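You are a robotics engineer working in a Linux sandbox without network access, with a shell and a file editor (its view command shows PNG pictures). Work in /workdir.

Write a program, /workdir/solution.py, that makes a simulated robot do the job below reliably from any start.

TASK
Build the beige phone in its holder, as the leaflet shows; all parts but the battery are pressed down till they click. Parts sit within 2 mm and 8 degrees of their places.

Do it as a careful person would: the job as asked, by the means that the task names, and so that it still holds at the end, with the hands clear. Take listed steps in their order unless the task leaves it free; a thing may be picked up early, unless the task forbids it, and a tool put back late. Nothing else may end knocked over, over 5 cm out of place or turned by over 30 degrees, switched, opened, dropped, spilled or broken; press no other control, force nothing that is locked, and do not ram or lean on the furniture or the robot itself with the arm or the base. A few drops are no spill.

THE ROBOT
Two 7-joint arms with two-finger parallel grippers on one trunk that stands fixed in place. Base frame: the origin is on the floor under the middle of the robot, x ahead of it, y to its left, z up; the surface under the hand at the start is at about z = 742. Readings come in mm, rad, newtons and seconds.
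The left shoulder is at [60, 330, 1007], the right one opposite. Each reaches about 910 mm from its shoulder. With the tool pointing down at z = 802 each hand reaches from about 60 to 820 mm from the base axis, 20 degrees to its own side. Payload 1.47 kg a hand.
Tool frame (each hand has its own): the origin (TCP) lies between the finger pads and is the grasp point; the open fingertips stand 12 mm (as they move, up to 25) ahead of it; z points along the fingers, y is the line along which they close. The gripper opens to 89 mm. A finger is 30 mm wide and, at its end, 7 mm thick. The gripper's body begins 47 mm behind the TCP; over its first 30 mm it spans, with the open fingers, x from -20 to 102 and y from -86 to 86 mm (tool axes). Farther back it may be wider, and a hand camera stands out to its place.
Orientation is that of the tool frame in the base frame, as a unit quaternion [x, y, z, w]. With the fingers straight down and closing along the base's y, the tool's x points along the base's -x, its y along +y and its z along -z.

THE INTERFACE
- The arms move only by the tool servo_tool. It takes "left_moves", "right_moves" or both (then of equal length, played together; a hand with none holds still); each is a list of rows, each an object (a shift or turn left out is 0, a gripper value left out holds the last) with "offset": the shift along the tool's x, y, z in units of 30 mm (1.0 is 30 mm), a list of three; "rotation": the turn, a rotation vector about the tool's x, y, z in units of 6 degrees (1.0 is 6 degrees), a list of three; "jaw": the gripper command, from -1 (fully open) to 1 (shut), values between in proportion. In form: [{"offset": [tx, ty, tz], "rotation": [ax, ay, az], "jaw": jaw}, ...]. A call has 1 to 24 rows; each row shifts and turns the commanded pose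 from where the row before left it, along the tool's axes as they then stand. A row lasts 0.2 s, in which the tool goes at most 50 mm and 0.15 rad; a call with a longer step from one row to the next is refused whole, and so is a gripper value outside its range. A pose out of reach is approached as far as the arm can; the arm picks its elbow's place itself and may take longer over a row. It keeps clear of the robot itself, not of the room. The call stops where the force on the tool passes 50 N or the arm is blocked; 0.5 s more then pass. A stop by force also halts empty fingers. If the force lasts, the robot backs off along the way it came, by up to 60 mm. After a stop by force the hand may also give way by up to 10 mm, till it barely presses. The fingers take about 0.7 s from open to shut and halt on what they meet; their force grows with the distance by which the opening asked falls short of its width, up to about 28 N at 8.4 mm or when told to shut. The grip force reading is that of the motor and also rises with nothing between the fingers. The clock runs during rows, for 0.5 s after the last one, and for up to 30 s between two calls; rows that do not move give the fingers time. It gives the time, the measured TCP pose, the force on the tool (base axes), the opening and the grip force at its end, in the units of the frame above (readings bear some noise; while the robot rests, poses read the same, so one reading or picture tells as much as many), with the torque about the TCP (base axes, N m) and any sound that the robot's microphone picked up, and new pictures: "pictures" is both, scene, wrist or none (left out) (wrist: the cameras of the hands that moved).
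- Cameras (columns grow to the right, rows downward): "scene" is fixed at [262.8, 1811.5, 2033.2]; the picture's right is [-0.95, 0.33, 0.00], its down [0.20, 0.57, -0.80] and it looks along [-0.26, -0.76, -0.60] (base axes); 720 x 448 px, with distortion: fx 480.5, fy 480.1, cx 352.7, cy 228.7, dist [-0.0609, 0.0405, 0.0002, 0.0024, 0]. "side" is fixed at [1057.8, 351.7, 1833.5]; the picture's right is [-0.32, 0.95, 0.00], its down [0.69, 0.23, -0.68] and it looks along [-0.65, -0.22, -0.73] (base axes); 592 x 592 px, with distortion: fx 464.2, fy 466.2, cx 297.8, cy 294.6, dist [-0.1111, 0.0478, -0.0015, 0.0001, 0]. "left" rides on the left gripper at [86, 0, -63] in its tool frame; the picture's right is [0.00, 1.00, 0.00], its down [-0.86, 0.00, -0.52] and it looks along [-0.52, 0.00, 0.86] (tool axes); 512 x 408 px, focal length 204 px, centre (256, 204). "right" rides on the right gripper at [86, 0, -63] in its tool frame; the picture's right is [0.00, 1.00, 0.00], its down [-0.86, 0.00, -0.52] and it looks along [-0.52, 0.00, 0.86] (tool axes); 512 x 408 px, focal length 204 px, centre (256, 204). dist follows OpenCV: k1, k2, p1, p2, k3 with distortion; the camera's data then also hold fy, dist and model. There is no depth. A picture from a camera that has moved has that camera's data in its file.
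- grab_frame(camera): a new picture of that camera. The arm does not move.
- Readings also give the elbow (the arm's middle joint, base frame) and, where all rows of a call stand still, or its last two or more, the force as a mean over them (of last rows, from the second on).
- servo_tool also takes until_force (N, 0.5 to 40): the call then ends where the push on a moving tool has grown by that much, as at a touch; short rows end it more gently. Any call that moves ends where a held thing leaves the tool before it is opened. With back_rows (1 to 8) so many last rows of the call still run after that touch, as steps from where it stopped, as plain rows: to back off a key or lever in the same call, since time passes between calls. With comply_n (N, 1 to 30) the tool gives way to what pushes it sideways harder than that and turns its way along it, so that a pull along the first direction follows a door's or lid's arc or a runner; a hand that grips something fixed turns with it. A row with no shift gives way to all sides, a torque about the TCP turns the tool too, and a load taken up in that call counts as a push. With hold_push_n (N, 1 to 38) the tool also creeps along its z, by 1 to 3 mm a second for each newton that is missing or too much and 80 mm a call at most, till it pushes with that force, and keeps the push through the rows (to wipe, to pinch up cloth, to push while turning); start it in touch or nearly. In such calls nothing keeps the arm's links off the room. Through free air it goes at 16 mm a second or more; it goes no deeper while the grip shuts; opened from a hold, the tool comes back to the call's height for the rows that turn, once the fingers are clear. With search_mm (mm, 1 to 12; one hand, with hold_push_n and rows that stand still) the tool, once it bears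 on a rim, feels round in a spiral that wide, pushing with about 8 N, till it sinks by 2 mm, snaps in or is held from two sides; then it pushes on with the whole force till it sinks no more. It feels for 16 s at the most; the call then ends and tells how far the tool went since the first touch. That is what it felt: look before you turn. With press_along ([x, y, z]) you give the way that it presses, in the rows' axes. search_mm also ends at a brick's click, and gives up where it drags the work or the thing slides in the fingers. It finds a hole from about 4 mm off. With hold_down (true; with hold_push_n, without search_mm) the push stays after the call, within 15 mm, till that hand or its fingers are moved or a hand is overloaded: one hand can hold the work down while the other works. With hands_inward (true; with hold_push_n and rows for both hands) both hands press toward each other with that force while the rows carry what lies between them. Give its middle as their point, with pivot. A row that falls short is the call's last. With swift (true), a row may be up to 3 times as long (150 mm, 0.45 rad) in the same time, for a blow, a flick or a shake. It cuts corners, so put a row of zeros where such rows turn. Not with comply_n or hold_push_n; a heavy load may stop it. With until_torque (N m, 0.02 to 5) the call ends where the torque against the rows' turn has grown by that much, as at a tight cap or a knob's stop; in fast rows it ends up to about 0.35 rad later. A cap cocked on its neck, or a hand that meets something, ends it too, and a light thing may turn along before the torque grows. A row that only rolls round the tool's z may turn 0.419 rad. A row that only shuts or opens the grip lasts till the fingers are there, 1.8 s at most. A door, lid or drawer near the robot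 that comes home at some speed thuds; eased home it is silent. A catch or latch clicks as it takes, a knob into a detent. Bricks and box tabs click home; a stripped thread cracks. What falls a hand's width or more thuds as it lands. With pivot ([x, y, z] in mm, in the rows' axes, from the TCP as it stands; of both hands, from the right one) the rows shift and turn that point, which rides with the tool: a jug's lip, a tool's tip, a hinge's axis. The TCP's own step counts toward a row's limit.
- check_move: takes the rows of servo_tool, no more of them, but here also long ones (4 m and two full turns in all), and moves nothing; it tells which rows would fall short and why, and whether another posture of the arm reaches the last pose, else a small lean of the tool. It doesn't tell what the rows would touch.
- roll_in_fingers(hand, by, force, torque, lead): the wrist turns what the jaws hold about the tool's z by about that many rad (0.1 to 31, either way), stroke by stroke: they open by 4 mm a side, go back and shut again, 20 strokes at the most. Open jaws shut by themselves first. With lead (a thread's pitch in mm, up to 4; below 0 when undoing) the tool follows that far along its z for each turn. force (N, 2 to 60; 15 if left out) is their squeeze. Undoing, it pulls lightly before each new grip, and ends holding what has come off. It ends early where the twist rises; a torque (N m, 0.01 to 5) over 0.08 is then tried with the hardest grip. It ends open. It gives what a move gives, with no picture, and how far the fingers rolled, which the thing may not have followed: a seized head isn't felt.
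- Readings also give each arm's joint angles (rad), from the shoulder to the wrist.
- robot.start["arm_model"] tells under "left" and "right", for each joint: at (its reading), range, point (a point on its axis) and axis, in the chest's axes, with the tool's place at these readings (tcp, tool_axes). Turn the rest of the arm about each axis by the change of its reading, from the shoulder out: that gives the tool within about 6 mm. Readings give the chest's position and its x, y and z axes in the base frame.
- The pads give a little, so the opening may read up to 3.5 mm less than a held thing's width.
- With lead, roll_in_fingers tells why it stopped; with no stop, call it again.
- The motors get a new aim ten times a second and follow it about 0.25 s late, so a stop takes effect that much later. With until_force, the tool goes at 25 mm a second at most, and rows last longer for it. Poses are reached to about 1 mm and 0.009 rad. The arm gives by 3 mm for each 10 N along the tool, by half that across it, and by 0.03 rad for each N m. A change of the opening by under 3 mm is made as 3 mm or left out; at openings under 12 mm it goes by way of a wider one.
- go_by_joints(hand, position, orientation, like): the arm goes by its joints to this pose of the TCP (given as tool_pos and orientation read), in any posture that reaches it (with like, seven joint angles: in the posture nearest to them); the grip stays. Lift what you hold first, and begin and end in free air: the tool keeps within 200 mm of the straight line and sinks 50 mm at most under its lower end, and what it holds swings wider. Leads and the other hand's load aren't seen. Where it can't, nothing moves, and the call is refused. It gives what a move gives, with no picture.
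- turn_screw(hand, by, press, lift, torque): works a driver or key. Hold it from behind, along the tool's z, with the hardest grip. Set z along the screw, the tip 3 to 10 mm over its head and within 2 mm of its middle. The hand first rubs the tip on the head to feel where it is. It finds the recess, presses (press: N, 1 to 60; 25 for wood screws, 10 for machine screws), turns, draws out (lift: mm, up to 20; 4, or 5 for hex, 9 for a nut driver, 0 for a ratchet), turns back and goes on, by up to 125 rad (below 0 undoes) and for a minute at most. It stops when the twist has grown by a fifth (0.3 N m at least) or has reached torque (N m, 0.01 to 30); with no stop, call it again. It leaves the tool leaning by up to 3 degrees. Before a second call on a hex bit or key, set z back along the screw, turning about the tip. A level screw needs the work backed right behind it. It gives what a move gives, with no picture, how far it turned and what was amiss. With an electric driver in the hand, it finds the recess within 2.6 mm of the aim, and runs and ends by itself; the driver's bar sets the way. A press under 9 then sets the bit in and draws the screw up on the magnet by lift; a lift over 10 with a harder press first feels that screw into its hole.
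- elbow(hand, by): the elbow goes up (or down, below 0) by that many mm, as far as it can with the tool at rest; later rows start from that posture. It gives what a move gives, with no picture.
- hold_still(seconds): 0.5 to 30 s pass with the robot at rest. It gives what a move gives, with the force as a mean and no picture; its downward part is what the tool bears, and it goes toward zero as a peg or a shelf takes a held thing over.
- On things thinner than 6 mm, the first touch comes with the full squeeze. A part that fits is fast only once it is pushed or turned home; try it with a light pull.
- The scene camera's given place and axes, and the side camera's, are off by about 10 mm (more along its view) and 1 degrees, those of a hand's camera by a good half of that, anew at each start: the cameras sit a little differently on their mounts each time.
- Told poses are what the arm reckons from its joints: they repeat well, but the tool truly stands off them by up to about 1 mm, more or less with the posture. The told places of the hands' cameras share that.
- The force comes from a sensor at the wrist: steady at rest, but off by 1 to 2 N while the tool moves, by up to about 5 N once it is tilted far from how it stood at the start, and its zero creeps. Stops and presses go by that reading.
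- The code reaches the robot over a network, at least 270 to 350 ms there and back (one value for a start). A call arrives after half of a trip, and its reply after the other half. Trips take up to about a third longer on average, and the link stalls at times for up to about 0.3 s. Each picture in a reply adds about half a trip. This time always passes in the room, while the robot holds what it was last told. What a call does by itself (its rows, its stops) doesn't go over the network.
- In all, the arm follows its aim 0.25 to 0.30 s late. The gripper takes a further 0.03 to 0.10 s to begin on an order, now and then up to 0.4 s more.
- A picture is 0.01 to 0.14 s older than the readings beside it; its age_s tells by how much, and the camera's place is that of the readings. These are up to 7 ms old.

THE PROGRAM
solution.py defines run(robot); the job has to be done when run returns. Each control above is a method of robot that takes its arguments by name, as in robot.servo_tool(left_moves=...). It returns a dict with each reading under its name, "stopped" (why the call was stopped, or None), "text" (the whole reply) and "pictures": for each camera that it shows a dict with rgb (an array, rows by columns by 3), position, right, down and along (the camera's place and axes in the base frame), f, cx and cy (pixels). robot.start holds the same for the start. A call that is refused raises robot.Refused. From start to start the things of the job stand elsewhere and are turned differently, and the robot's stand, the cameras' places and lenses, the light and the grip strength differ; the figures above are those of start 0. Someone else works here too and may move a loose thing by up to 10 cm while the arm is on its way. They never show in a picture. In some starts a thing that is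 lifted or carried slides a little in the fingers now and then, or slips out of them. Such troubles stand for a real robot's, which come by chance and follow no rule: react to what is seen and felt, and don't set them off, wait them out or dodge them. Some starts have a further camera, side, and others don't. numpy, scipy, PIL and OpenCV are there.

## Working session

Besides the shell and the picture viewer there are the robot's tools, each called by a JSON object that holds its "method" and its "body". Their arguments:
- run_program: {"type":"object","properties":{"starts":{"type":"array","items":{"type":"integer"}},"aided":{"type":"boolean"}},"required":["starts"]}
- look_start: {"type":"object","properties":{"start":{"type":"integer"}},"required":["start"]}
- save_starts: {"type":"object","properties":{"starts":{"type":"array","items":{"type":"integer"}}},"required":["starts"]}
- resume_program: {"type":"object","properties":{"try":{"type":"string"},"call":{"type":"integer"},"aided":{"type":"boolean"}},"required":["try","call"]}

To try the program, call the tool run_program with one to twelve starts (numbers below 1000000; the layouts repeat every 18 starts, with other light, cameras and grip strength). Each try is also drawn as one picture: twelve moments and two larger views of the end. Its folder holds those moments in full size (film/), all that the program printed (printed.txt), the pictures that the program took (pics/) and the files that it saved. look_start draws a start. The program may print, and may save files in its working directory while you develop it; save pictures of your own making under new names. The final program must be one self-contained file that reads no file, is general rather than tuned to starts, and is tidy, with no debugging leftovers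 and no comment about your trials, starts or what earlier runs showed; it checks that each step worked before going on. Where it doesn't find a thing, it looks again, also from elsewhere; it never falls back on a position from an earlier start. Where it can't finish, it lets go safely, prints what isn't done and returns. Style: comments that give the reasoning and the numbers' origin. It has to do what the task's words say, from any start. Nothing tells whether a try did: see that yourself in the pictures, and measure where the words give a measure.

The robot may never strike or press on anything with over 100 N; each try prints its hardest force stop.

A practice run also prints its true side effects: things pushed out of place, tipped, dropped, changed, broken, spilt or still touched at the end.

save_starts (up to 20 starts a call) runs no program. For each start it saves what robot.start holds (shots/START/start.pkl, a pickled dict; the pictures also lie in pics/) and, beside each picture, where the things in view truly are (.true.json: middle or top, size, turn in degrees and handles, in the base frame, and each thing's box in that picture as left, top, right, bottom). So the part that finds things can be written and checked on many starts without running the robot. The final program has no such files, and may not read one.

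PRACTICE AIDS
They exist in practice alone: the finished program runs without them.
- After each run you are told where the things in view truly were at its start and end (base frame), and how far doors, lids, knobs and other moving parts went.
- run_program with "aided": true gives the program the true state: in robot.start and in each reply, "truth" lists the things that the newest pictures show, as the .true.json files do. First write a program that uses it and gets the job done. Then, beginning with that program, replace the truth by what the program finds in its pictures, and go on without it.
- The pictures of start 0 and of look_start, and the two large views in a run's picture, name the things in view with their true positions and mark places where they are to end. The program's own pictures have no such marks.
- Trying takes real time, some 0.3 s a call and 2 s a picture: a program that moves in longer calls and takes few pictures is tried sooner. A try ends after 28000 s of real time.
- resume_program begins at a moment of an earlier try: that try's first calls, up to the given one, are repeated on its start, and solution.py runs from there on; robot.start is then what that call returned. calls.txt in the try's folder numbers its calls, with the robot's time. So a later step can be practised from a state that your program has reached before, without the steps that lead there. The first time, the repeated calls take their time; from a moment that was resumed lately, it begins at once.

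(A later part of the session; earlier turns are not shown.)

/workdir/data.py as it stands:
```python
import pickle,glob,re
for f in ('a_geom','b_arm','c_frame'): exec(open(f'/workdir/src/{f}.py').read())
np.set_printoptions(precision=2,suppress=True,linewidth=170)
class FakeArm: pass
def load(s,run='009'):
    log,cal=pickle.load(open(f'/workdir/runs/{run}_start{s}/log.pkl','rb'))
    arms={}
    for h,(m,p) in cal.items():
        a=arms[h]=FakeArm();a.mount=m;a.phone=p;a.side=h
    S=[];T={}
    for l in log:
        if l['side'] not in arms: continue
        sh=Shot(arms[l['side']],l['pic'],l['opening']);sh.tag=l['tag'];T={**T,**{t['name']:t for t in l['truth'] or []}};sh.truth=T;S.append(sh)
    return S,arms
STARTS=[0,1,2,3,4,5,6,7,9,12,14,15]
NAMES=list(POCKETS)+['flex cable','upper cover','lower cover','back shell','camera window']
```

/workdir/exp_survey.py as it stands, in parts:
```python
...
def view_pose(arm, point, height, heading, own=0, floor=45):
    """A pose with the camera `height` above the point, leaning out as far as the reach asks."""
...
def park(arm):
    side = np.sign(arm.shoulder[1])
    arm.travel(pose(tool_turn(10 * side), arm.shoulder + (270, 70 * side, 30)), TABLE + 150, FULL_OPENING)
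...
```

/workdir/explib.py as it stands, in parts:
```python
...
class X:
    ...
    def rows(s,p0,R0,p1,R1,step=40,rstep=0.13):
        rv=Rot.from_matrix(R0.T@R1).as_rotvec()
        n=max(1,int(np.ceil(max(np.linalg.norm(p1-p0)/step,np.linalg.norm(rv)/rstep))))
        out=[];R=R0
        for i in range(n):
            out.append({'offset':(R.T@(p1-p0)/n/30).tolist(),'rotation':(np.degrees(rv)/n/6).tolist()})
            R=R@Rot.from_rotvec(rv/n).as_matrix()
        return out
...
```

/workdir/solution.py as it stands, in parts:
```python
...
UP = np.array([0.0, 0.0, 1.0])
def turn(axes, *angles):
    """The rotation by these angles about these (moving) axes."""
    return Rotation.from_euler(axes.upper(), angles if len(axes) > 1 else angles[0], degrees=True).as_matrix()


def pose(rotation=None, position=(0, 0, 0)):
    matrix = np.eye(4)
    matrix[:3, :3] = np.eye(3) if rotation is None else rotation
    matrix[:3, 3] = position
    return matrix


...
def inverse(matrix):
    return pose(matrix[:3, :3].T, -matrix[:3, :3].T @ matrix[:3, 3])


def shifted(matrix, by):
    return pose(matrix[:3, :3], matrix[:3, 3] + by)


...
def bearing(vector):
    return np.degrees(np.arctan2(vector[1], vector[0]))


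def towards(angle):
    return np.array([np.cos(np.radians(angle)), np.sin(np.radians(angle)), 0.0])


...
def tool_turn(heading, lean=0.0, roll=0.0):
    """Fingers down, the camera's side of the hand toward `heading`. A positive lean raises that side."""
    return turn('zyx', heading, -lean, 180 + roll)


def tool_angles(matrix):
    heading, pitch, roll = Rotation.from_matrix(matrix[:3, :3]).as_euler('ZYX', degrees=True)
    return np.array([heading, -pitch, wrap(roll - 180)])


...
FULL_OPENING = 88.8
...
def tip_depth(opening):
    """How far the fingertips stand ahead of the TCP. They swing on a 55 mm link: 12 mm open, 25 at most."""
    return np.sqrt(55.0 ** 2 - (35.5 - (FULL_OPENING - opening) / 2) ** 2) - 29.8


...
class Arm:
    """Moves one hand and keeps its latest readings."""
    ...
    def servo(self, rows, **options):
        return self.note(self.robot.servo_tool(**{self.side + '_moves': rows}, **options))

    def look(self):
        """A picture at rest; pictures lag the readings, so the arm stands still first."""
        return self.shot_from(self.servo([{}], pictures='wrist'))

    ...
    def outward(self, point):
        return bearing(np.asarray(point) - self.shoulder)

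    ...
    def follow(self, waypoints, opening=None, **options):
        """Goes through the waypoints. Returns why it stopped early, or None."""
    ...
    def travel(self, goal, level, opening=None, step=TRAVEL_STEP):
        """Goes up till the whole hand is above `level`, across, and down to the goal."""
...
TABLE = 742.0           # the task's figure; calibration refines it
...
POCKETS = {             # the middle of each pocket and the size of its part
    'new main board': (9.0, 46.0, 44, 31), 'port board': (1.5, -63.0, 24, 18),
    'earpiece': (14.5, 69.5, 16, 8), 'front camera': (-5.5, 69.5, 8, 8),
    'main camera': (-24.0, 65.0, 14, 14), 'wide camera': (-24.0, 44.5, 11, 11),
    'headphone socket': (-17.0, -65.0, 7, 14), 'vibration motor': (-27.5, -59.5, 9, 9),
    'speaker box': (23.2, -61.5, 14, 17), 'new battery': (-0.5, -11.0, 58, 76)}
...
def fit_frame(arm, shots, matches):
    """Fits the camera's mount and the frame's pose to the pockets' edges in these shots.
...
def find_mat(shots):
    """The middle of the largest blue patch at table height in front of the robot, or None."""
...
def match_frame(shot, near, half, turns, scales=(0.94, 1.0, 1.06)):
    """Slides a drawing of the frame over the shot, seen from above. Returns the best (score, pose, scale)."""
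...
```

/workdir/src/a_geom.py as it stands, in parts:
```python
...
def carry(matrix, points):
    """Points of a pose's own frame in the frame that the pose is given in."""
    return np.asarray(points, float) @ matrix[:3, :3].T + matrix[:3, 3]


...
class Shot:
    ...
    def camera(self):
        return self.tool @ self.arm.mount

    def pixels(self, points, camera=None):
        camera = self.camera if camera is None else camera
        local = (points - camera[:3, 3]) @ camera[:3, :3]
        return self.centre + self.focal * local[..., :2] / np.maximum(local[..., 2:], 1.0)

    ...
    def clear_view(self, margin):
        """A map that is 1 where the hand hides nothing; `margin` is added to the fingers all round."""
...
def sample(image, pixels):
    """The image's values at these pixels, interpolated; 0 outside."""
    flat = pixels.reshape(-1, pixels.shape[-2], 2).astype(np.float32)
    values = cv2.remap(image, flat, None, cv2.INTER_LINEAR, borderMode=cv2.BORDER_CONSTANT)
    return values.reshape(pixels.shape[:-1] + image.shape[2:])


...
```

View /workdir/v/a.png

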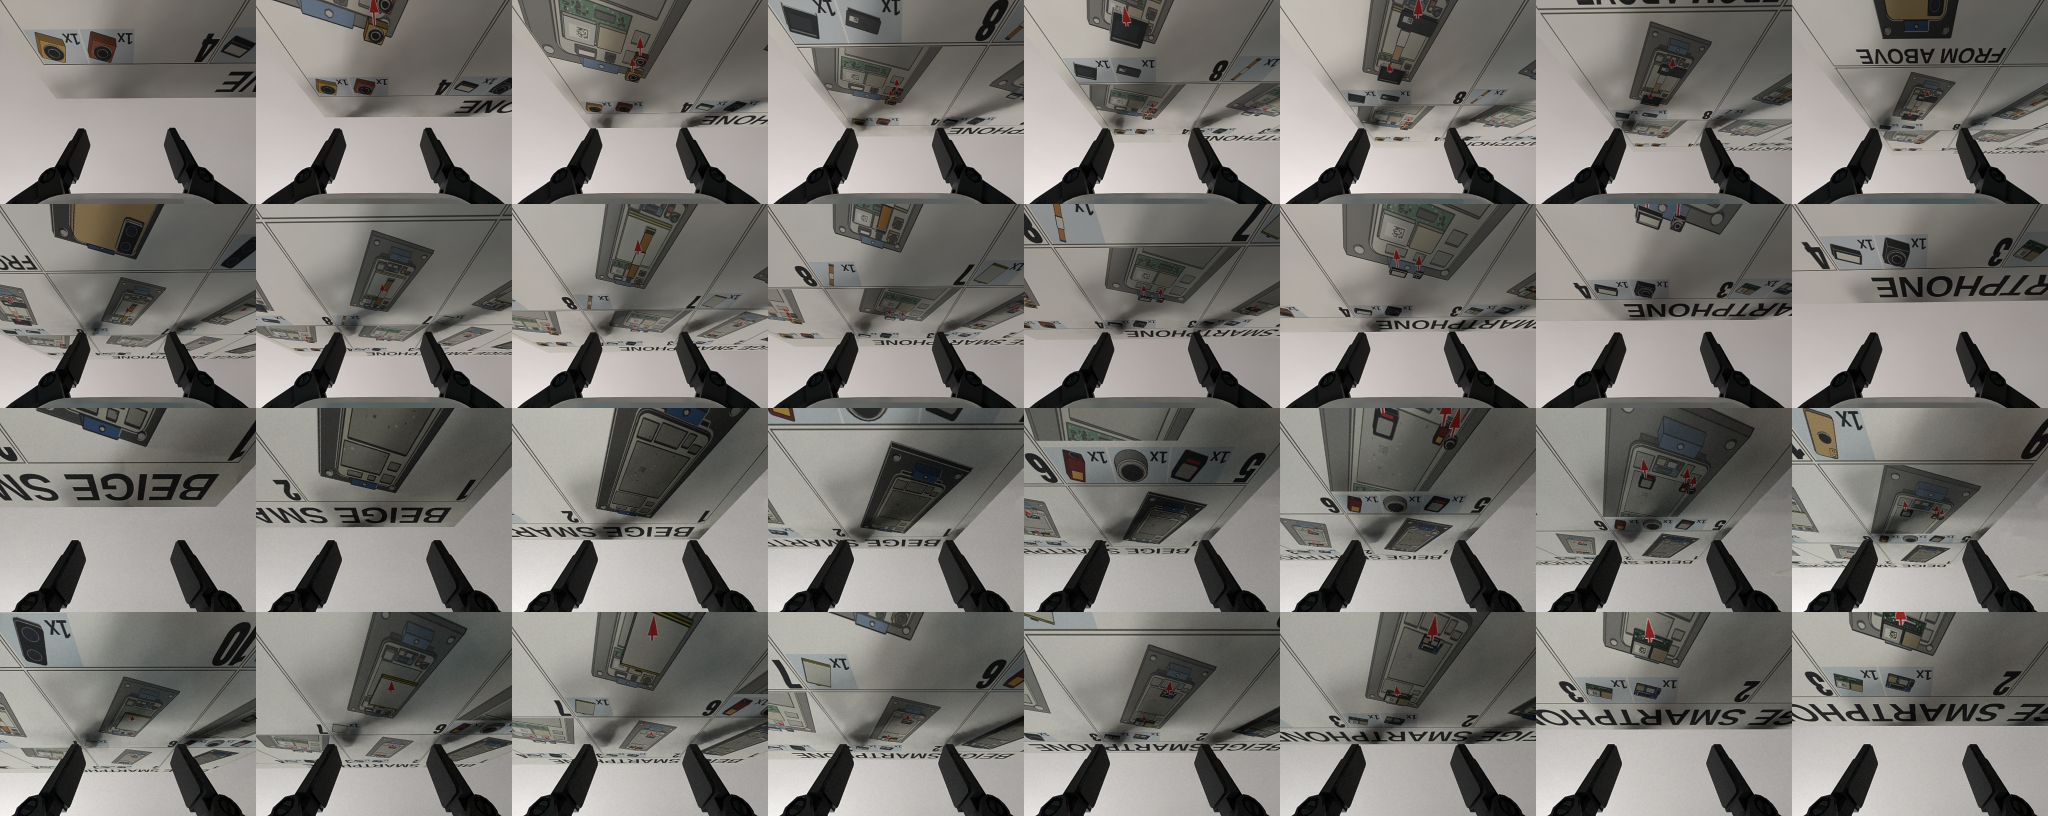

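```bash
cd /workdir && cat > t2.py <<'E'
import pickle,numpy as np,cv2,sys
from scipy.spatial.transform import Rotation as Rot
log=pickle.load(open('runs/005_start12/log.pkl','rb'))
Z=Rot.from_euler('z',-4.9,degrees=True).as_matrix()
c=np.array([777.5,9.4,748.4]); up=Z@[0.5,0,0.866]; side=Z@[0,1,0]
def rect(i,s0,y0,h=45,w=40,k=8):
    p=log[i]['pic']
    s,y=np.meshgrid(np.arange(s0+h,s0-h,-1/k),np.arange(y0+w,y0-w,-1/k),indexing='ij')
    P=c+s[...,None]*up+y[...,None]*side-np.array(p['position'])
    L=P@np.array([p['right'],p['down'],p['along']]).T
    uv=(p['f']*L[...,:2]/L[...,2:]+[p['cx']-.5,p['cy']-.5]).astype(np.float32)
    im=cv2.remap(p['rgb'],uv,None,cv2.INTER_CUBIC)
    return np.clip(im*1.6,0,255).astype(np.uint8)
W=np.hstack([rect(10,130,-50),rect(5,140,-145),rect(4,150,-145)])
cv2.imwrite('v/a.png',W[...,::-1])
E
python3 t2.py
```

```text
(no output)
```

View /workdir/v/a.png

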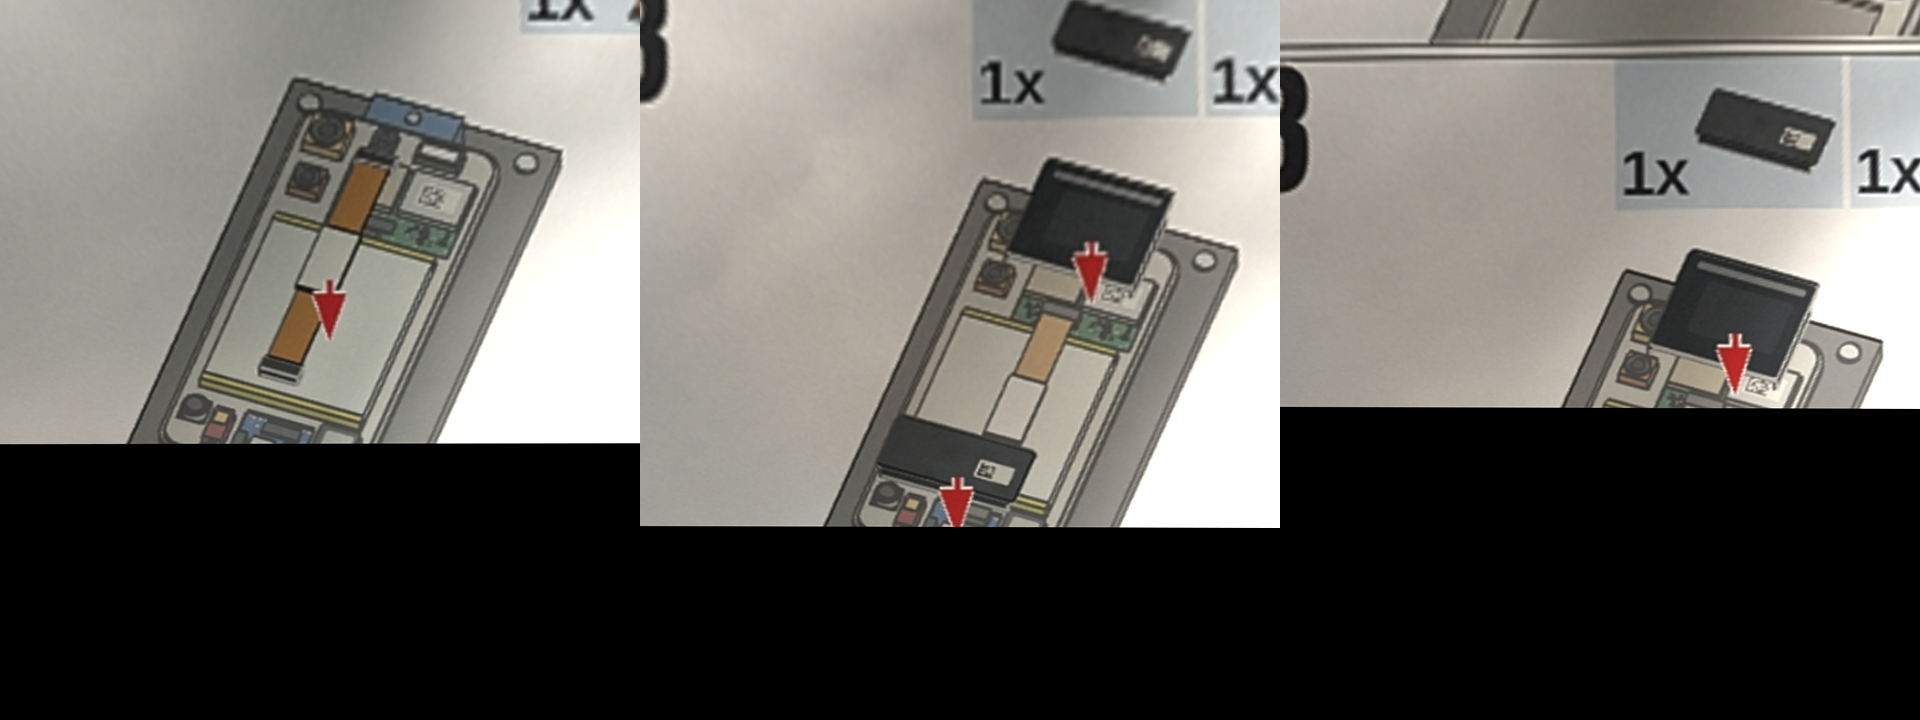

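```bash
cd /workdir && cat >> t2.py <<'E'
W=np.vstack([np.hstack([rect(23,45,150,50),rect(24,45,50,50),rect(8,45,-50,50)]),np.hstack([rect(7,45,-150,50),rect(6,115,-145,50),rect(9,115,-50,50)])])
cv2.imwrite('v/a.png',W[...,::-1])
E
python3 t2.py
```

```text
(no output)
```

View /workdir/v/a.png

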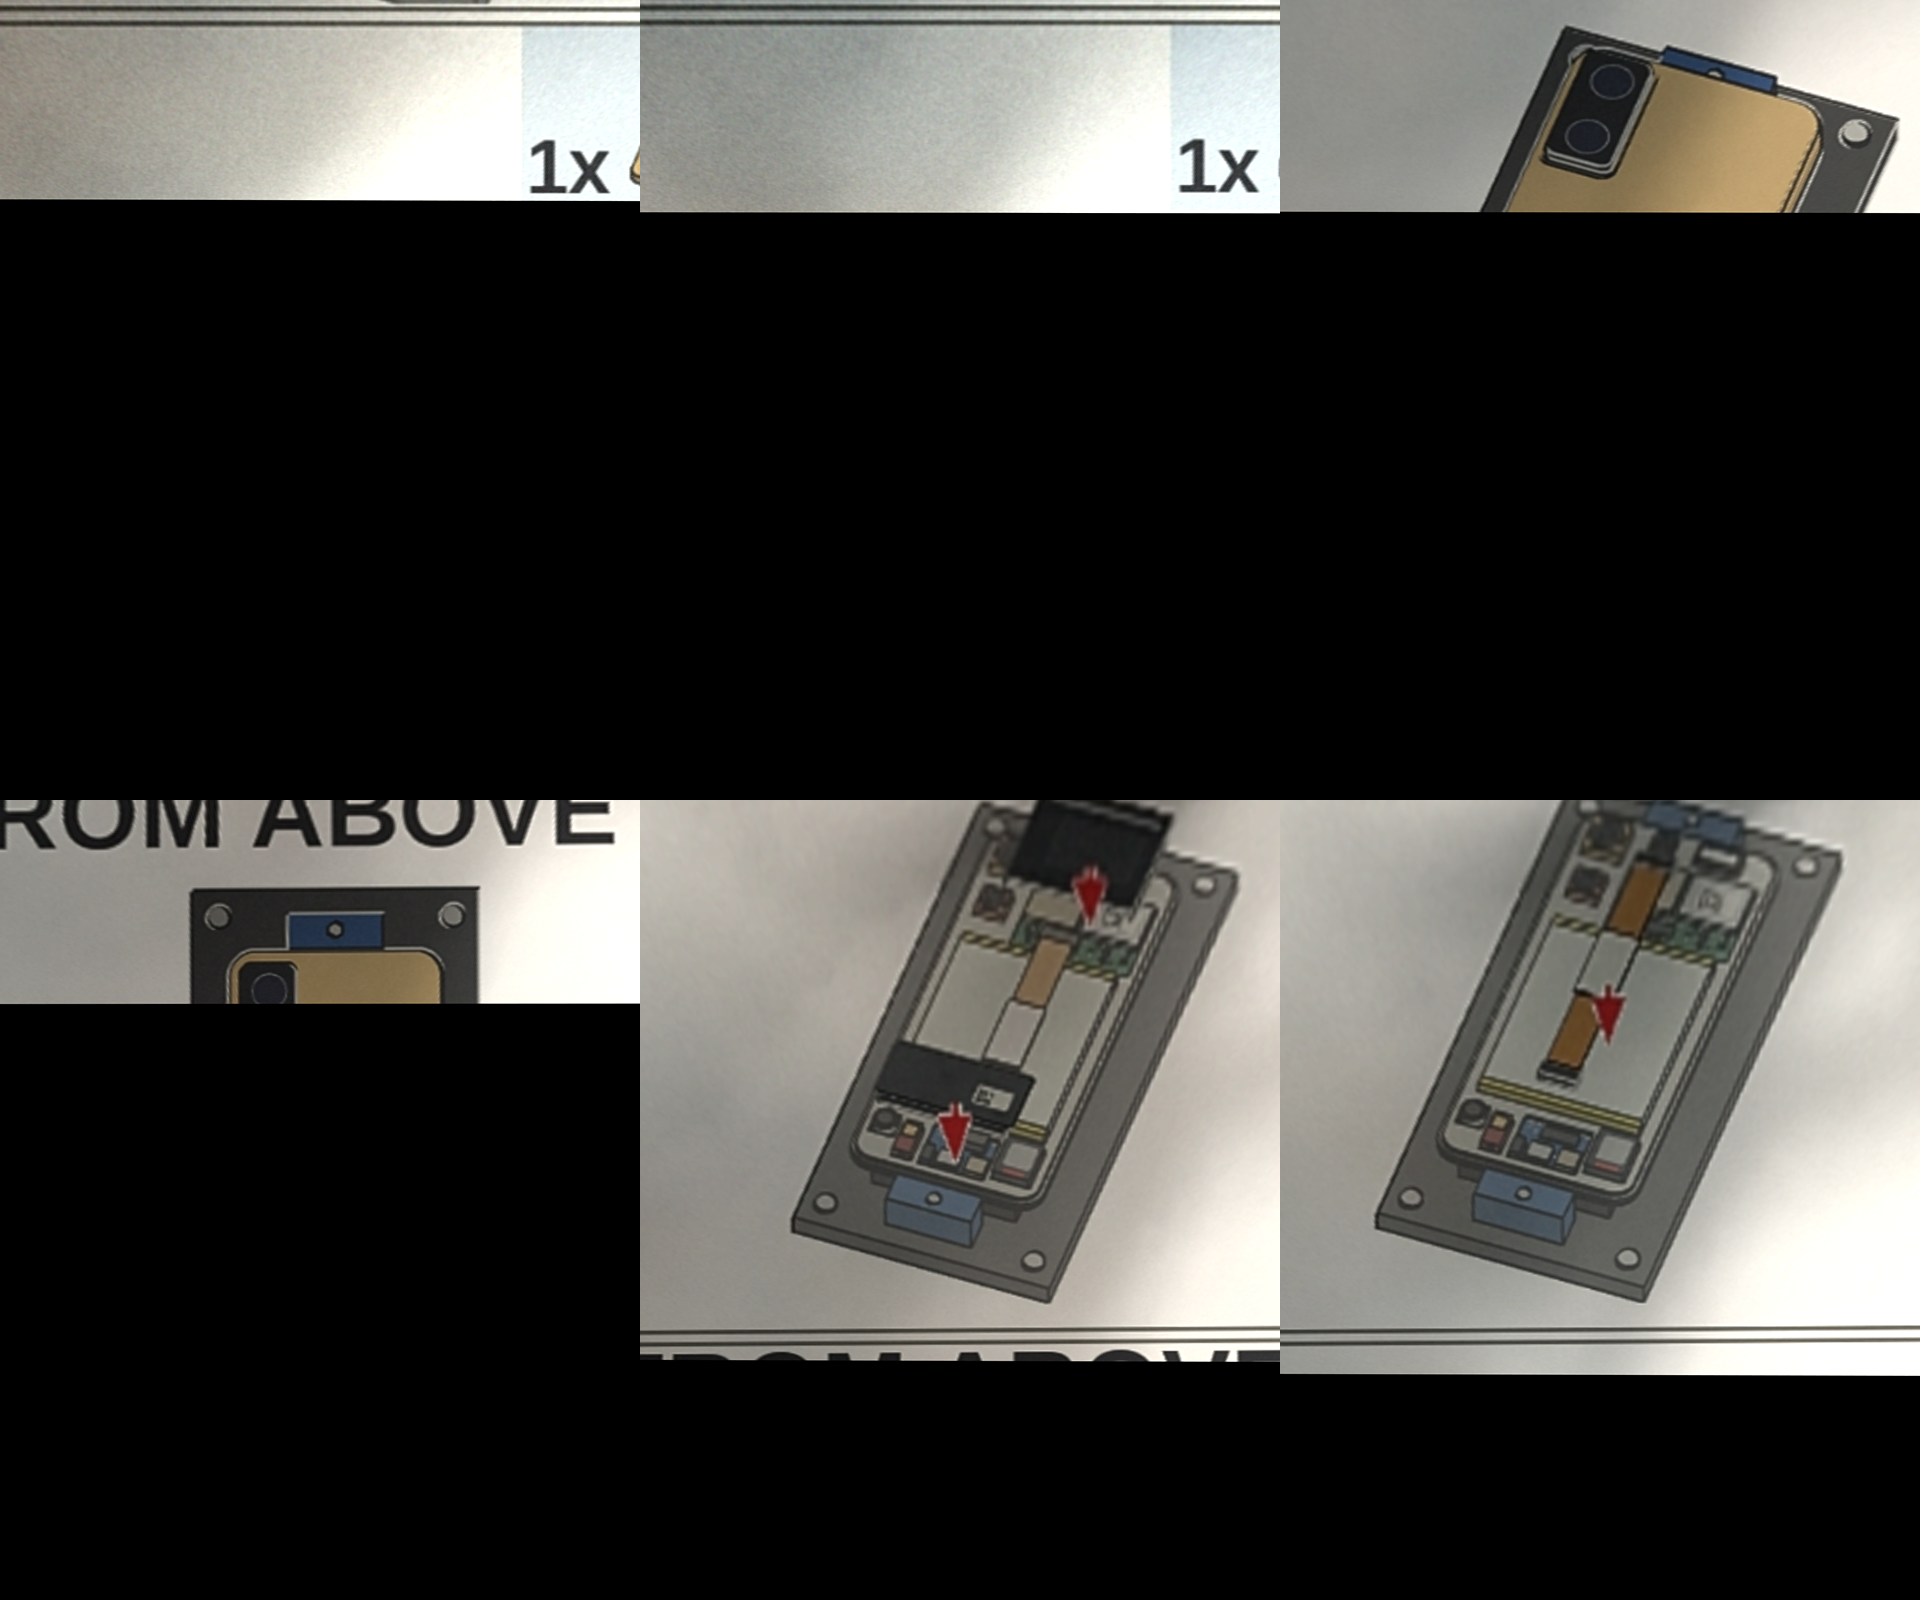

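```bash
cd /workdir && cat > t3.py <<'E'
from data import *
def rect(sh,frame,hx,hy,z,k):
    x,y=np.meshgrid(np.arange(-hx,hx,1/k),np.arange(hy,-hy,-1/k))
    P=carry(frame,np.stack([x,y,np.full_like(x,z)],-1))
    px=sh.pixels(P).astype(np.float32)
    return cv2.remap(sh.rgb,px,None,cv2.INTER_CUBIC).astype(np.float32),sample(sh.clear_view(3),px).astype(np.float32),np.linalg.norm(P-sh.camera[:3,3],axis=-1)
if __name__=='__main__':
  acc=0;w=0
  for s in STARTS:
    S,arms=load(s)
    for sh in S:
        if sh.tag=='cal':
            im,c,d=rect(sh,sh.arm.phone,50,100,0,8)
            ww=c*(110/d)**12
            acc=acc+im*ww[...,None];w=w+ww
  im=acc/w[...,None]
  im=im+1.5*(im-cv2.GaussianBlur(im,(0,0),4))
  cv2.imwrite('v/a.png',np.clip(np.rot90(im,-1)*1.2,0,255)[...,::-1].astype(np.uint8))
E
python3 t3.py
```

```text
(no output)
```

View /workdir/v/a.png

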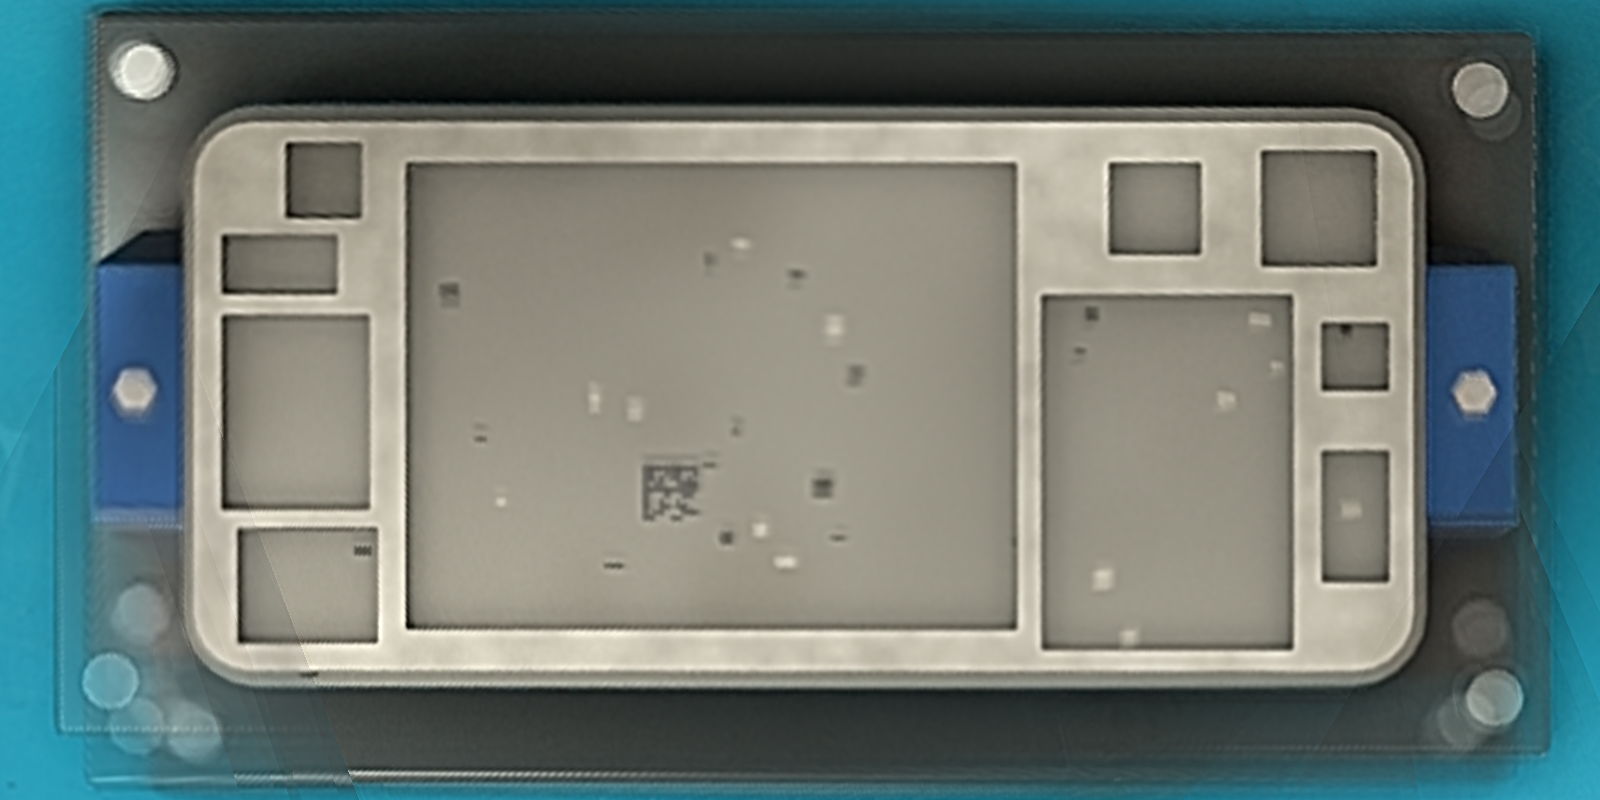

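```bash
cd /workdir && cat > mk.sh <<'E'
#!/bin/bash
cd /workdir; cat src/[a-y]_*.py "$@" > solution.py; python3 -m py_compile solution.py && wc -l solution.py
E
chmod +x mk.sh
sed -n '1,/^def run(robot)/p' exp_survey.py | head -n -1 > exp_common.py
cat >> exp_common.py <<'E'
def run(robot):
    import contextlib,traceback
    np.set_printoptions(precision=2,suppress=True,linewidth=200)
    with open('out.txt','w') as f, contextlib.redirect_stdout(f):
        try: run2(robot)
        except Exception: traceback.print_exc(file=f)
        pickle.dump((LOG,CAL),open('log.pkl','wb'))
LOG=[];CAL={};T={}
def keep(a,tag):
    s=a.look(); LOG.append(dict(tag=tag,side=a.side,pic=a.reply['pictures'][a.side],opening=a.opening,truth=a.reply.get('truth'),joints=a.joints)); T.update({t['name']:t for t in a.reply.get('truth') or []}); return s
def calibrate(a,frame):
    shots=[];ms=[];yaw=bearing(frame[:3,0]);c=frame[:3,3]
    for tw,ahead,aside,lean in ((-120,45,40,0),(-50,10,-30,25),(0,45,50,0),(0,45,-50,0),(60,10,30,25),(120,45,-40,0)):
        hd=a.outward(c)+tw*np.sign(a.shoulder[1])
        a.travel(view_pose(a,c+ahead*towards(hd)+aside*towards(hd+90),110,hd,lean),TABLE+60)
        shots.append(keep(a,'cal')); ms.append(match_frame(shots[-1],c,30,yaw+np.arange(-6,7,1.5),(.88,.92,.96,1,1.04,1.08,1.12)))
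    q=fit_frame(a,shots,ms); print('q',round(q,2)); CAL[a.side]=(a.mount,a.phone)
def begin(robot):
    arms=[Arm(robot,h) for h in ('left','right')]; T.update({t['name']:t for t in robot.start['truth']})
    m=find_mat([a.shot for a in arms])
    return arms,max([match_frame(a.shot,m,120,range(-180,180,4),(1,)) for a in arms],key=lambda b:b[0])[1]
def jaw(w): return float(np.clip(1-2*w/FULL_OPENING,-1,1))
def tip(a): return carry(a.tool,(0,0,tip_depth(a.opening)))
def say(a,tag,text=False):
    r=a.reply; print(tag,'tip',carry(inverse(a.phone),tip(a)),'ang',tool_angles(a.tool),'F',a.force,'w',a.opening,'g',r[a.side+'_finger_force'],'t',r['time_s'],r['stopped'],{k:v for k,v in r.items() if k.split('_')[0] not in('left','right','text','pictures','truth','time','stopped','chest position','chest axes')})
    if text: print(r['text'])
E
cat > exp1.py <<'E'
def run2(robot):
    arms,frame=begin(robot); L,a=arms
    Z=turn('z',-4.9); c=np.array([777.5,9.4,748.4]); up=Z@[0.5,0,0.866]; n=Z@[-0.866,0,0.5]; side=Z@[0,1,0]
    park(L); calibrate(a,frame); frame=a.phone
    hd=bearing(frame[:3,1])
    for name,w,off in (('port board',24,(0,0)),('wide camera',11,(1.2,0))):
        t=T[name]; p=np.array([*t['centre'][:2],TABLE]); h=t['yaw']+90
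        for hh,ww in ((h+90,t['size'][1]),(h,w)):
            a.travel(pose(tool_turn(hh),p+UP*(tip_depth(ww+8)+8)),TABLE+40,ww+10); keep(a,'pre')
            a.follow([(shifted(a.tool,-12*UP),1.5)],until_force=2); say(a,'mat')
            a.follow([(shifted(a.tool,2*UP),2)]); say(a,'up'); keep(a,'round')
            a.servo([{'jaw':1.0}]); say(a,'grip',name=='port board' and hh==h); keep(a,'grip')
            if hh!=h: a.servo([{'jaw':jaw(ww+10)}])
        grip=a.tool.copy()
        a.follow([(shifted(a.tool,40*UP),10)]); say(a,'lift'); keep(a,'lift')
        goal=pose(tool_turn(hd),carry(frame,(POCKETS[name][0]+off[0],POCKETS[name][1]+off[1],grip[2,3]-TABLE+4)))
        a.travel(goal,TABLE+40); a.follow([(goal,2)]); say(a,'above'); keep(a,'above')
        a.follow([(shifted(a.tool,-10*UP),1)],until_force=2); say(a,'touch',True); keep(a,'touch')
        for f in (4,8,12,18):
            a.servo([{}]*5,hold_push_n=f); say(a,f'push {f}',f==12)
        keep(a,'pushed')
        a.servo([{}]*3,hold_push_n=15,search_mm=3); say(a,'search',True); keep(a,'searched')
        a.servo([{'jaw':jaw(w+6)}]); say(a,'open')
        a.follow([(shifted(a.tool,15*UP),5)]); keep(a,'after'); print(name,T[name],carry(inverse(frame),T[name]['centre']))
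    R=Z@turn('y',-58)@tool_turn(180)
    for b,ys in ((a,(-50,-150)),(L,(150,50))):
        for y in ys:
            for s,dy in ((50,0),(38,10),(26,-10),(26,5)):
                cam=c+up*s+side*(y+dy)+n*88
                goal=pose(R,cam-R@[86,0,-63])
                try:
                    if (y,s)==(ys[0],50):
                        b.travel(pose(tool_turn(b.outward(goal[:3,3])+150*np.sign(-b.shoulder[1])),goal[:3,3]+(-150,0,80)),TABLE+80,88)
                        straight(b,shifted(goal,(-40,0,60)))
                    straight(b,goal); keep(b,f'leaf {s} {y+dy}'); print(b.tool[:3,3]-goal[:3,3],b.reply['stopped'])
                except Trouble as e: print(e)
        straight(b,shifted(b.tool,(-150,0,80))); straight(b,pose(tool_turn(b.outward(b.tool[:3,3])+150*np.sign(-b.shoulder[1])),b.tool[:3,3])); park(b)
def straight(a,goal):
    p0,R0=a.tool[:3,3],a.tool[:3,:3]; rv=Rotation.from_matrix(R0.T@goal[:3,:3]).as_rotvec(); d=goal[:3,3]-p0
    n=max(1,int(np.ceil(max(np.linalg.norm(d)/30,np.linalg.norm(rv)/.13)))); rows=[];R=R0
    for i in range(n):
        rows.append({'offset':(R.T@d/n/30).tolist(),'rotation':(np.degrees(rv)/n/6).tolist()}); R=R@Rotation.from_rotvec(rv/n).as_matrix()
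    for i in range(0,n,24): a.servo(rows[i:i+24])
E
./mk.sh exp_common.py exp1.py
```

```text
492 solution.py
```

{"method": "run_program", "body": {"starts": [12], "aided": true}}

```text
start 12: the program ran to its end; ended at 251 s after 125 calls; force stops 0; side effects: none; picture: runs/010_start12/film.png
truly, at the start (base frame, mm): new battery middle [666.0, 119.0, 752.0], turned -96.0 degrees; new main board middle [599.0, -204.0, 749.0], turned -97.0 degrees; port board middle [636.0, -70.0, 744.0], turned -80.0 degrees; earpiece middle [586.0, -135.0, 745.0], turned -83.0 degrees; front camera middle [454.0, 42.0, 745.0], turned -90.0 degrees; main camera middle [417.0, 107.0, 749.0], turned 75.0 degrees; wide camera middle [489.0, -71.0, 745.0], turned -68.0 degrees; headphone socket middle [460.0, -105.0, 752.0], turned -90.0 degrees; vibration motor middle [393.0, -76.0, 744.0], turned -155.0 degrees; speaker box middle [418.0, -3.0, 745.0], turned -102.0 degrees; flex cable middle [522.0, 119.0, 747.0], turned -118.0 degrees; upper cover middle [401.0, 269.0, 745.0], turned -121.0 degrees; lower cover middle [419.0, 140.0, 747.0], turned -68.0 degrees; back shell middle [601.0, 215.0, 751.0], turned -90.0 degrees; camera window middle [429.0, 41.0, 751.0], turned -102.0 degrees; charger board middle [465.0, 360.0, 757.0], turned -90.0 degrees
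truly, at the end (base frame, mm): new battery middle [666.0, 119.0, 752.0], turned -96.0 degrees; new main board middle [599.0, -204.0, 749.0], turned -97.0 degrees; port board middle [532.0, 20.0, 769.0], turned -92.0 degrees; headphone socket middle [460.0, -105.0, 752.0], turned -90.0 degrees; vibration motor middle [393.0, -76.0, 744.0], turned -155.0 degrees; speaker box middle [418.0, -3.0, 745.0], turned -102.0 degrees; flex cable middle [522.0, 119.0, 747.0], turned -118.0 degrees; upper cover middle [401.0, 269.0, 745.0], turned -121.0 degrees; lower cover middle [419.0, 140.0, 747.0], turned -68.0 degrees; back shell middle [601.0, 215.0, 751.0], turned -90.0 degrees; camera window middle [429.0, 41.0, 751.0], turned -102.0 degrees; charger board middle [465.0, 360.0, 757.0], turned -90.0 degrees; dust stopper middle [460.0, 460.0, 750.0], turned -90.0 degrees; dust stopper middle [460.0, 520.0, 750.0], turned -90.0 degrees; contact frame middle [555.0, 360.0, 748.0], turned -90.0 degrees; lithium cell middle [560.0, 595.0, 774.0], turned 110.0 degrees
```

```bash
cd /workdir && cut -c1-420 runs/010_start12/out.txt | grep -v '^left_\|^right_\|^chest'
```

```text
cal right [  1.99  -5.38  -9.67  -0.07  -0.2    0.36 585.52   9.65 766.5  -89.99] 0.10007205029894806
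q 0.99
mat tip [ 79.14  49.89 -24.88] ang [100.14  -0.09  -0.07] F [-0.1 -0.2  0.5] w 28.0 g 0.2 t 46.1 stopped in row 8 (right hand): the force on the tool changed by as much as was asked; the commanded pose now lies on the row's line, as far along as the tool got {"right joints allow a turn about the tool's z of": [4.887, -2.094], 'stopped in row 8 (right hand)': "the force on the tool changed by as much as was asked; the
up tip [ 79.34  49.69 -22.9 ] ang [100.14  -0.09  -0.07] F [0.1 0.2 0.2] w 27.6 g 0.0 t 47.1 None {"right joints allow a turn about the tool's z of": [4.887, -2.094]}
grip tip [ 78.91  50.8  -20.51] ang [100.14  -0.1   -0.23] F [ 0.1 -0.1  2.9] w 0.0 g 22.2 t 49.7 None {"right joints allow a turn about the tool's z of": [4.887, -2.094]}
mat tip [ 79.35  51.29 -24.72] ang [ 9.98 -0.09  0.24] F [0.2 0.1 0.4] w 34.0 g 0.0 t 59.5 stopped in row 8 (right hand): the force on the tool changed by as much as was asked; the commanded pose now lies on the row's line, as far along as the tool got {"right joints allow a turn about the tool's z of": [3.316, -3.665], 'stopped in row 8 (right hand)': "the force on the tool changed by as much as was asked; the comma
up tip [ 79.35  51.19 -22.22] ang [ 9.98 -0.09  0.24] F [ 0.2  0.  -0.1] w 34.0 g 0.0 t 60.5 None {"right joints allow a turn about the tool's z of": [3.316, -3.665]}
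grip tip [ 79.38  51.29 -22.93] ang [ 9.98 -0.09  0.24] F [ 0.1 -0.2  0.1] w 24.0 g 28.0 t 62.9 None {"right joints allow a turn about the tool's z of": [3.316, -3.665]}
time_s: 62.9
right joints allow a turn about the tool's z of: [3.316, -3.665]
lift tip [79.67 51.59 16.76] ang [ 9.98 -0.09  0.24] F [ 0.1  0.1 -0.4] w 24.0 g 28.1 t 65.8 None {"right joints allow a turn about the tool's z of": [3.316, -3.665]}
above tip [  1.62 -62.51   5.8 ] ang [-0.   -0.11 -0.11] F [0.  0.2 0.1] w 24.0 g 28.2 t 69.9 None {"right joints allow a turn about the tool's z of": [3.142, -4.189]}
touch tip [  1.51 -61.72   2.2 ] ang [-0.   -0.11 -0.11] F [0.3 0.1 0.1] w 24.0 g 27.8 t 73.2 stopped in row 6 (right hand): the force on the tool changed by as much as was asked; the commanded pose now lies on the row's line, as far along as the tool got {"right joints allow a turn about the tool's z of": [3.142, -4.189], 'stopped in row 6 (right hand)': "the force on the tool changed by as much as was asked; the co
time_s: 73.2
right joints allow a turn about the tool's z of: [3.142, -4.189]
stopped in row 6 (right hand): the force on the tool changed by as much as was asked; the commanded pose now lies on the row's line, as far along as the tool got
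push 4 tip [  1.14 -61.31   2.38] ang [0.   0.11 0.  ] F [0.6 0.1 3. ] w 24.0 g 28.0 t 76.1 None {"right joints allow a turn about the tool's z of": [3.142, -4.189]}
push 8 tip [  1.09 -61.31   2.28] ang [-0.    0.11  0.11] F [-2.4 -1.3  8.5] w 24.0 g 27.8 t 77.9 None {"right joints allow a turn about the tool's z of": [3.142, -4.189]}
push 12 tip [  1.04 -61.06   2.28] ang [0.11 0.23 0.23] F [-3.9 -2.1 12.1] w 24.0 g 28.1 t 79.8 None {"right joints allow a turn about the tool's z of": [3.142, -4.189]}
time_s: 79.8
right joints allow a turn about the tool's z of: [3.142, -4.189]
push 18 tip [  0.94 -60.56   2.29] ang [0.11 0.23 0.46] F [-6.5 -2.1 17.5] w 24.0 g 28.3 t 81.6 None {"right joints allow a turn about the tool's z of": [3.142, -4.189]}
search tip [-10.1  -65.2    1.81] ang [-1.61  0.45  0.35] F [1.8 1.9 6.2] w 24.0 g 28.5 t 92.6 None {"right joints allow a turn about the tool's z of": [2.967, -4.363], 'the right tool went since the first touch': [-5.2, 11.0, -0.1]}
time_s: 92.6
right joints allow a turn about the tool's z of: [2.967, -4.363]
the right tool went since the first touch: [-5.2, 11.0, -0.1]
open tip [ -9.71 -65.65   2.06] ang [-1.61  0.45  0.35] F [0.2 0.  0. ] w 29.6 g 0.1 t 95.8 None {"right joints allow a turn about the tool's z of": [2.967, -4.363]}
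port board {'name': 'port board', 'centre': [532.0, 20.0, 769.0], 'size': [24.0, 18.0, 4.0], 'yaw': -92.0, 'tilt': 0, 'foot_top_z': [767.0, 771.0]} [-10.36 -53.51   2.5 ]
mat tip [ 80.8  -96.72 -24.54] ang [111.92   0.09   0.06] F [0.1 0.2 0.3] w 20.8 g 0.0 t 106.2 stopped in row 7 (right hand): the force on the tool changed by as much as was asked; the commanded pose now lies on the row's line, as far along as the tool got {"right joints allow a turn about the tool's z of": [5.236, -2.269], 'stopped in row 7 (right hand)': "the force on the tool changed by as much as was asked; the c
up tip [ 79.88 -96.76 -22.14] ang [111.92   0.19   0.13] F [0.2 0.  0.1] w 20.8 g 0.0 t 107.2 None {"right joints allow a turn about the tool's z of": [5.236, -2.269]}
grip tip [ 79.55 -96.97 -22.58] ang [111.92   0.19   0.13] F [0.  0.  0.2] w 10.8 g 27.6 t 109.6 None {"right joints allow a turn about the tool's z of": [5.236, -2.269]}
mat tip [ 82.06 -95.97 -24.41] ang [21.9   0.22 -0.04] F [ 0.1 -0.3  0.3] w 21.2 g 0.1 t 119.2 stopped in row 7 (right hand): the force on the tool changed by as much as was asked; the commanded pose now lies on the row's line, as far along as the tool got {"right joints allow a turn about the tool's z of": [3.665, -3.84], 'stopped in row 7 (right hand)': "the force on the tool changed by as much as was asked; the co
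up tip [ 80.85 -95.92 -22.51] ang [21.9   0.34 -0.07] F [ 0.1 -0.2  0.1] w 21.2 g 0.0 t 120.3 None {"right joints allow a turn about the tool's z of": [3.665, -3.84]}
grip tip [ 80.84 -95.72 -22.62] ang [21.9   0.34 -0.07] F [0.2 0.  0.1] w 10.8 g 28.1 t 122.6 None {"right joints allow a turn about the tool's z of": [3.665, -3.84]}
lift tip [ 80.94 -95.52  17.98] ang [21.9   0.34 -0.07] F [0.2 0.  0. ] w 10.8 g 27.6 t 125.4 None {"right joints allow a turn about the tool's z of": [3.665, -2.967]}
above tip [-22.95  45.1    5.17] ang [-0.11  0.11 -0.11] F [ 0.4 -0.1  0.1] w 10.8 g 28.0 t 129.8 None {"right joints allow a turn about the tool's z of": [2.967, -3.665]}
touch tip [-23.43  45.01   3.81] ang [-0.    0.11  0.11] F [ 0.5  2.2 -0.1] w 10.8 g 27.8 t 132.6 stopped in row 4 (right hand): the force on the tool changed by as much as was asked; the commanded pose now lies on the row's line, as far along as the tool got {"right joints allow a turn about the tool's z of": [2.967, -3.665], 'stopped in row 4 (right hand)': "the force on the tool changed by as much as was asked; th
time_s: 132.6
right joints allow a turn about the tool's z of: [2.967, -3.665]
stopped in row 4 (right hand): the force on the tool changed by as much as was asked; the commanded pose now lies on the row's line, as far along as the tool got
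push 4 tip [-23.39  44.91   1.62] ang [-0.    0.11  0.11] F [-1.   2.1  4.6] w 10.8 g 27.9 t 135.5 None {"right joints allow a turn about the tool's z of": [2.967, -3.665]}
push 8 tip [-23.48  45.11   1.52] ang [-0.    0.11  0.11] F [-4.   0.6  9.3] w 10.8 g 27.8 t 137.3 None {"right joints allow a turn about the tool's z of": [2.967, -3.665]}
push 12 tip [-23.48  45.11   1.52] ang [-0.    0.11  0.11] F [-5.4 -0.2 12.2] w 10.8 g 27.8 t 139.2 None {"right joints allow a turn about the tool's z of": [2.967, -3.84]}
time_s: 139.2
right joints allow a turn about the tool's z of: [2.967, -3.84]
push 18 tip [-23.44  45.31   1.02] ang [-0.    0.34  0.23] F [-6.4 -1.  17.2] w 10.8 g 27.7 t 141.0 None {"right joints allow a turn about the tool's z of": [2.967, -3.84]}
search tip [-23.54  45.72   1.34] ang [2.36 3.36 1.65] F [-2.6  5.8  8.7] w 10.8 g 28.0 t 159.2 None {"right joints allow a turn about the tool's z of": [2.967, -3.84], 'the right tool went since the first touch': [-1.0, -1.1, 0.4]}
time_s: 159.2
right joints allow a turn about the tool's z of: [2.967, -3.84]
the right tool went since the first touch: [-1.0, -1.1, 0.4]
open tip [-22.77  46.24   1.22] ang [2.36 3.24 1.54] F [0.1 0.  0.1] w 17.2 g 0.1 t 161.9 None {"right joints allow a turn about the tool's z of": [2.967, -3.84]}
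wide camera {'name': 'wide camera', 'centre': [629.0, 31.0, 770.0], 'size': [11.0, 11.0, 6.0], 'yaw': -84.0, 'tilt': 12, 'foot_top_z': [765.0, 774.0]} [-21.34  43.49   3.5 ]
[-0.72 -1.32 -0.19] None
[ 0.6   0.21 -0.09] None
[-0.51  0.32 -0.01] None
[ 0.11 -0.73  0.1 ] None
[0.72 0.41 0.53] None
[-0.3  -0.24  0.08] None
[-0.28  0.62  0.13] None
[ 0.05 -0.84  0.19] None
[-0.21 -1.   -1.72] None
[ 0.02 -0.06  0.47] None
[-0.05  0.31  0.02] None
[ 0.3   0.2  -0.55] None
[ 0.24 -0.29  0.6 ] None
[0.03 0.42 0.35] None
[ 0.41 -0.08 -0.36] None
[-0.3  -0.47 -0.5 ] None
```

```bash
cd /workdir && cat > sheet.py <<'E'
import sys
from data import *
def sheet(run,start,sel=None,crop=(186,176,326,296),k=2.4,cols=6,out='v/a.png',gain=1.2):
    S,arms=load(start,run); ims=[]
    for i,sh in enumerate(S):
        if sh.tag=='cal' or (sel and not re.search(sel,sh.tag)): continue
        im=cv2.resize(sh.rgb[crop[1]:crop[3],crop[0]:crop[2]],None,fx=k,fy=k,interpolation=cv2.INTER_CUBIC)
        im=np.clip(255*(im/255.)**.8*gain,0,255).astype(np.uint8)
        cv2.putText(im,f'{i} {sh.tag}',(3,14),0,.5,(255,255,0),1); ims.append(im)
    while len(ims)%cols: ims.append(ims[0]*0)
    cv2.imwrite(out,np.vstack([np.hstack(ims[i:i+cols]) for i in range(0,len(ims),cols)])[...,::-1])
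if __name__=='__main__':
    sheet(sys.argv[1],sys.argv[2],sys.argv[3] if len(sys.argv)>3 else None)
E
python3 -c "
from sheet import *
sheet('010',12,'^(?!leaf)',crop=(206,120,306,200),k=3.2)"
```

```text
(no output)
```

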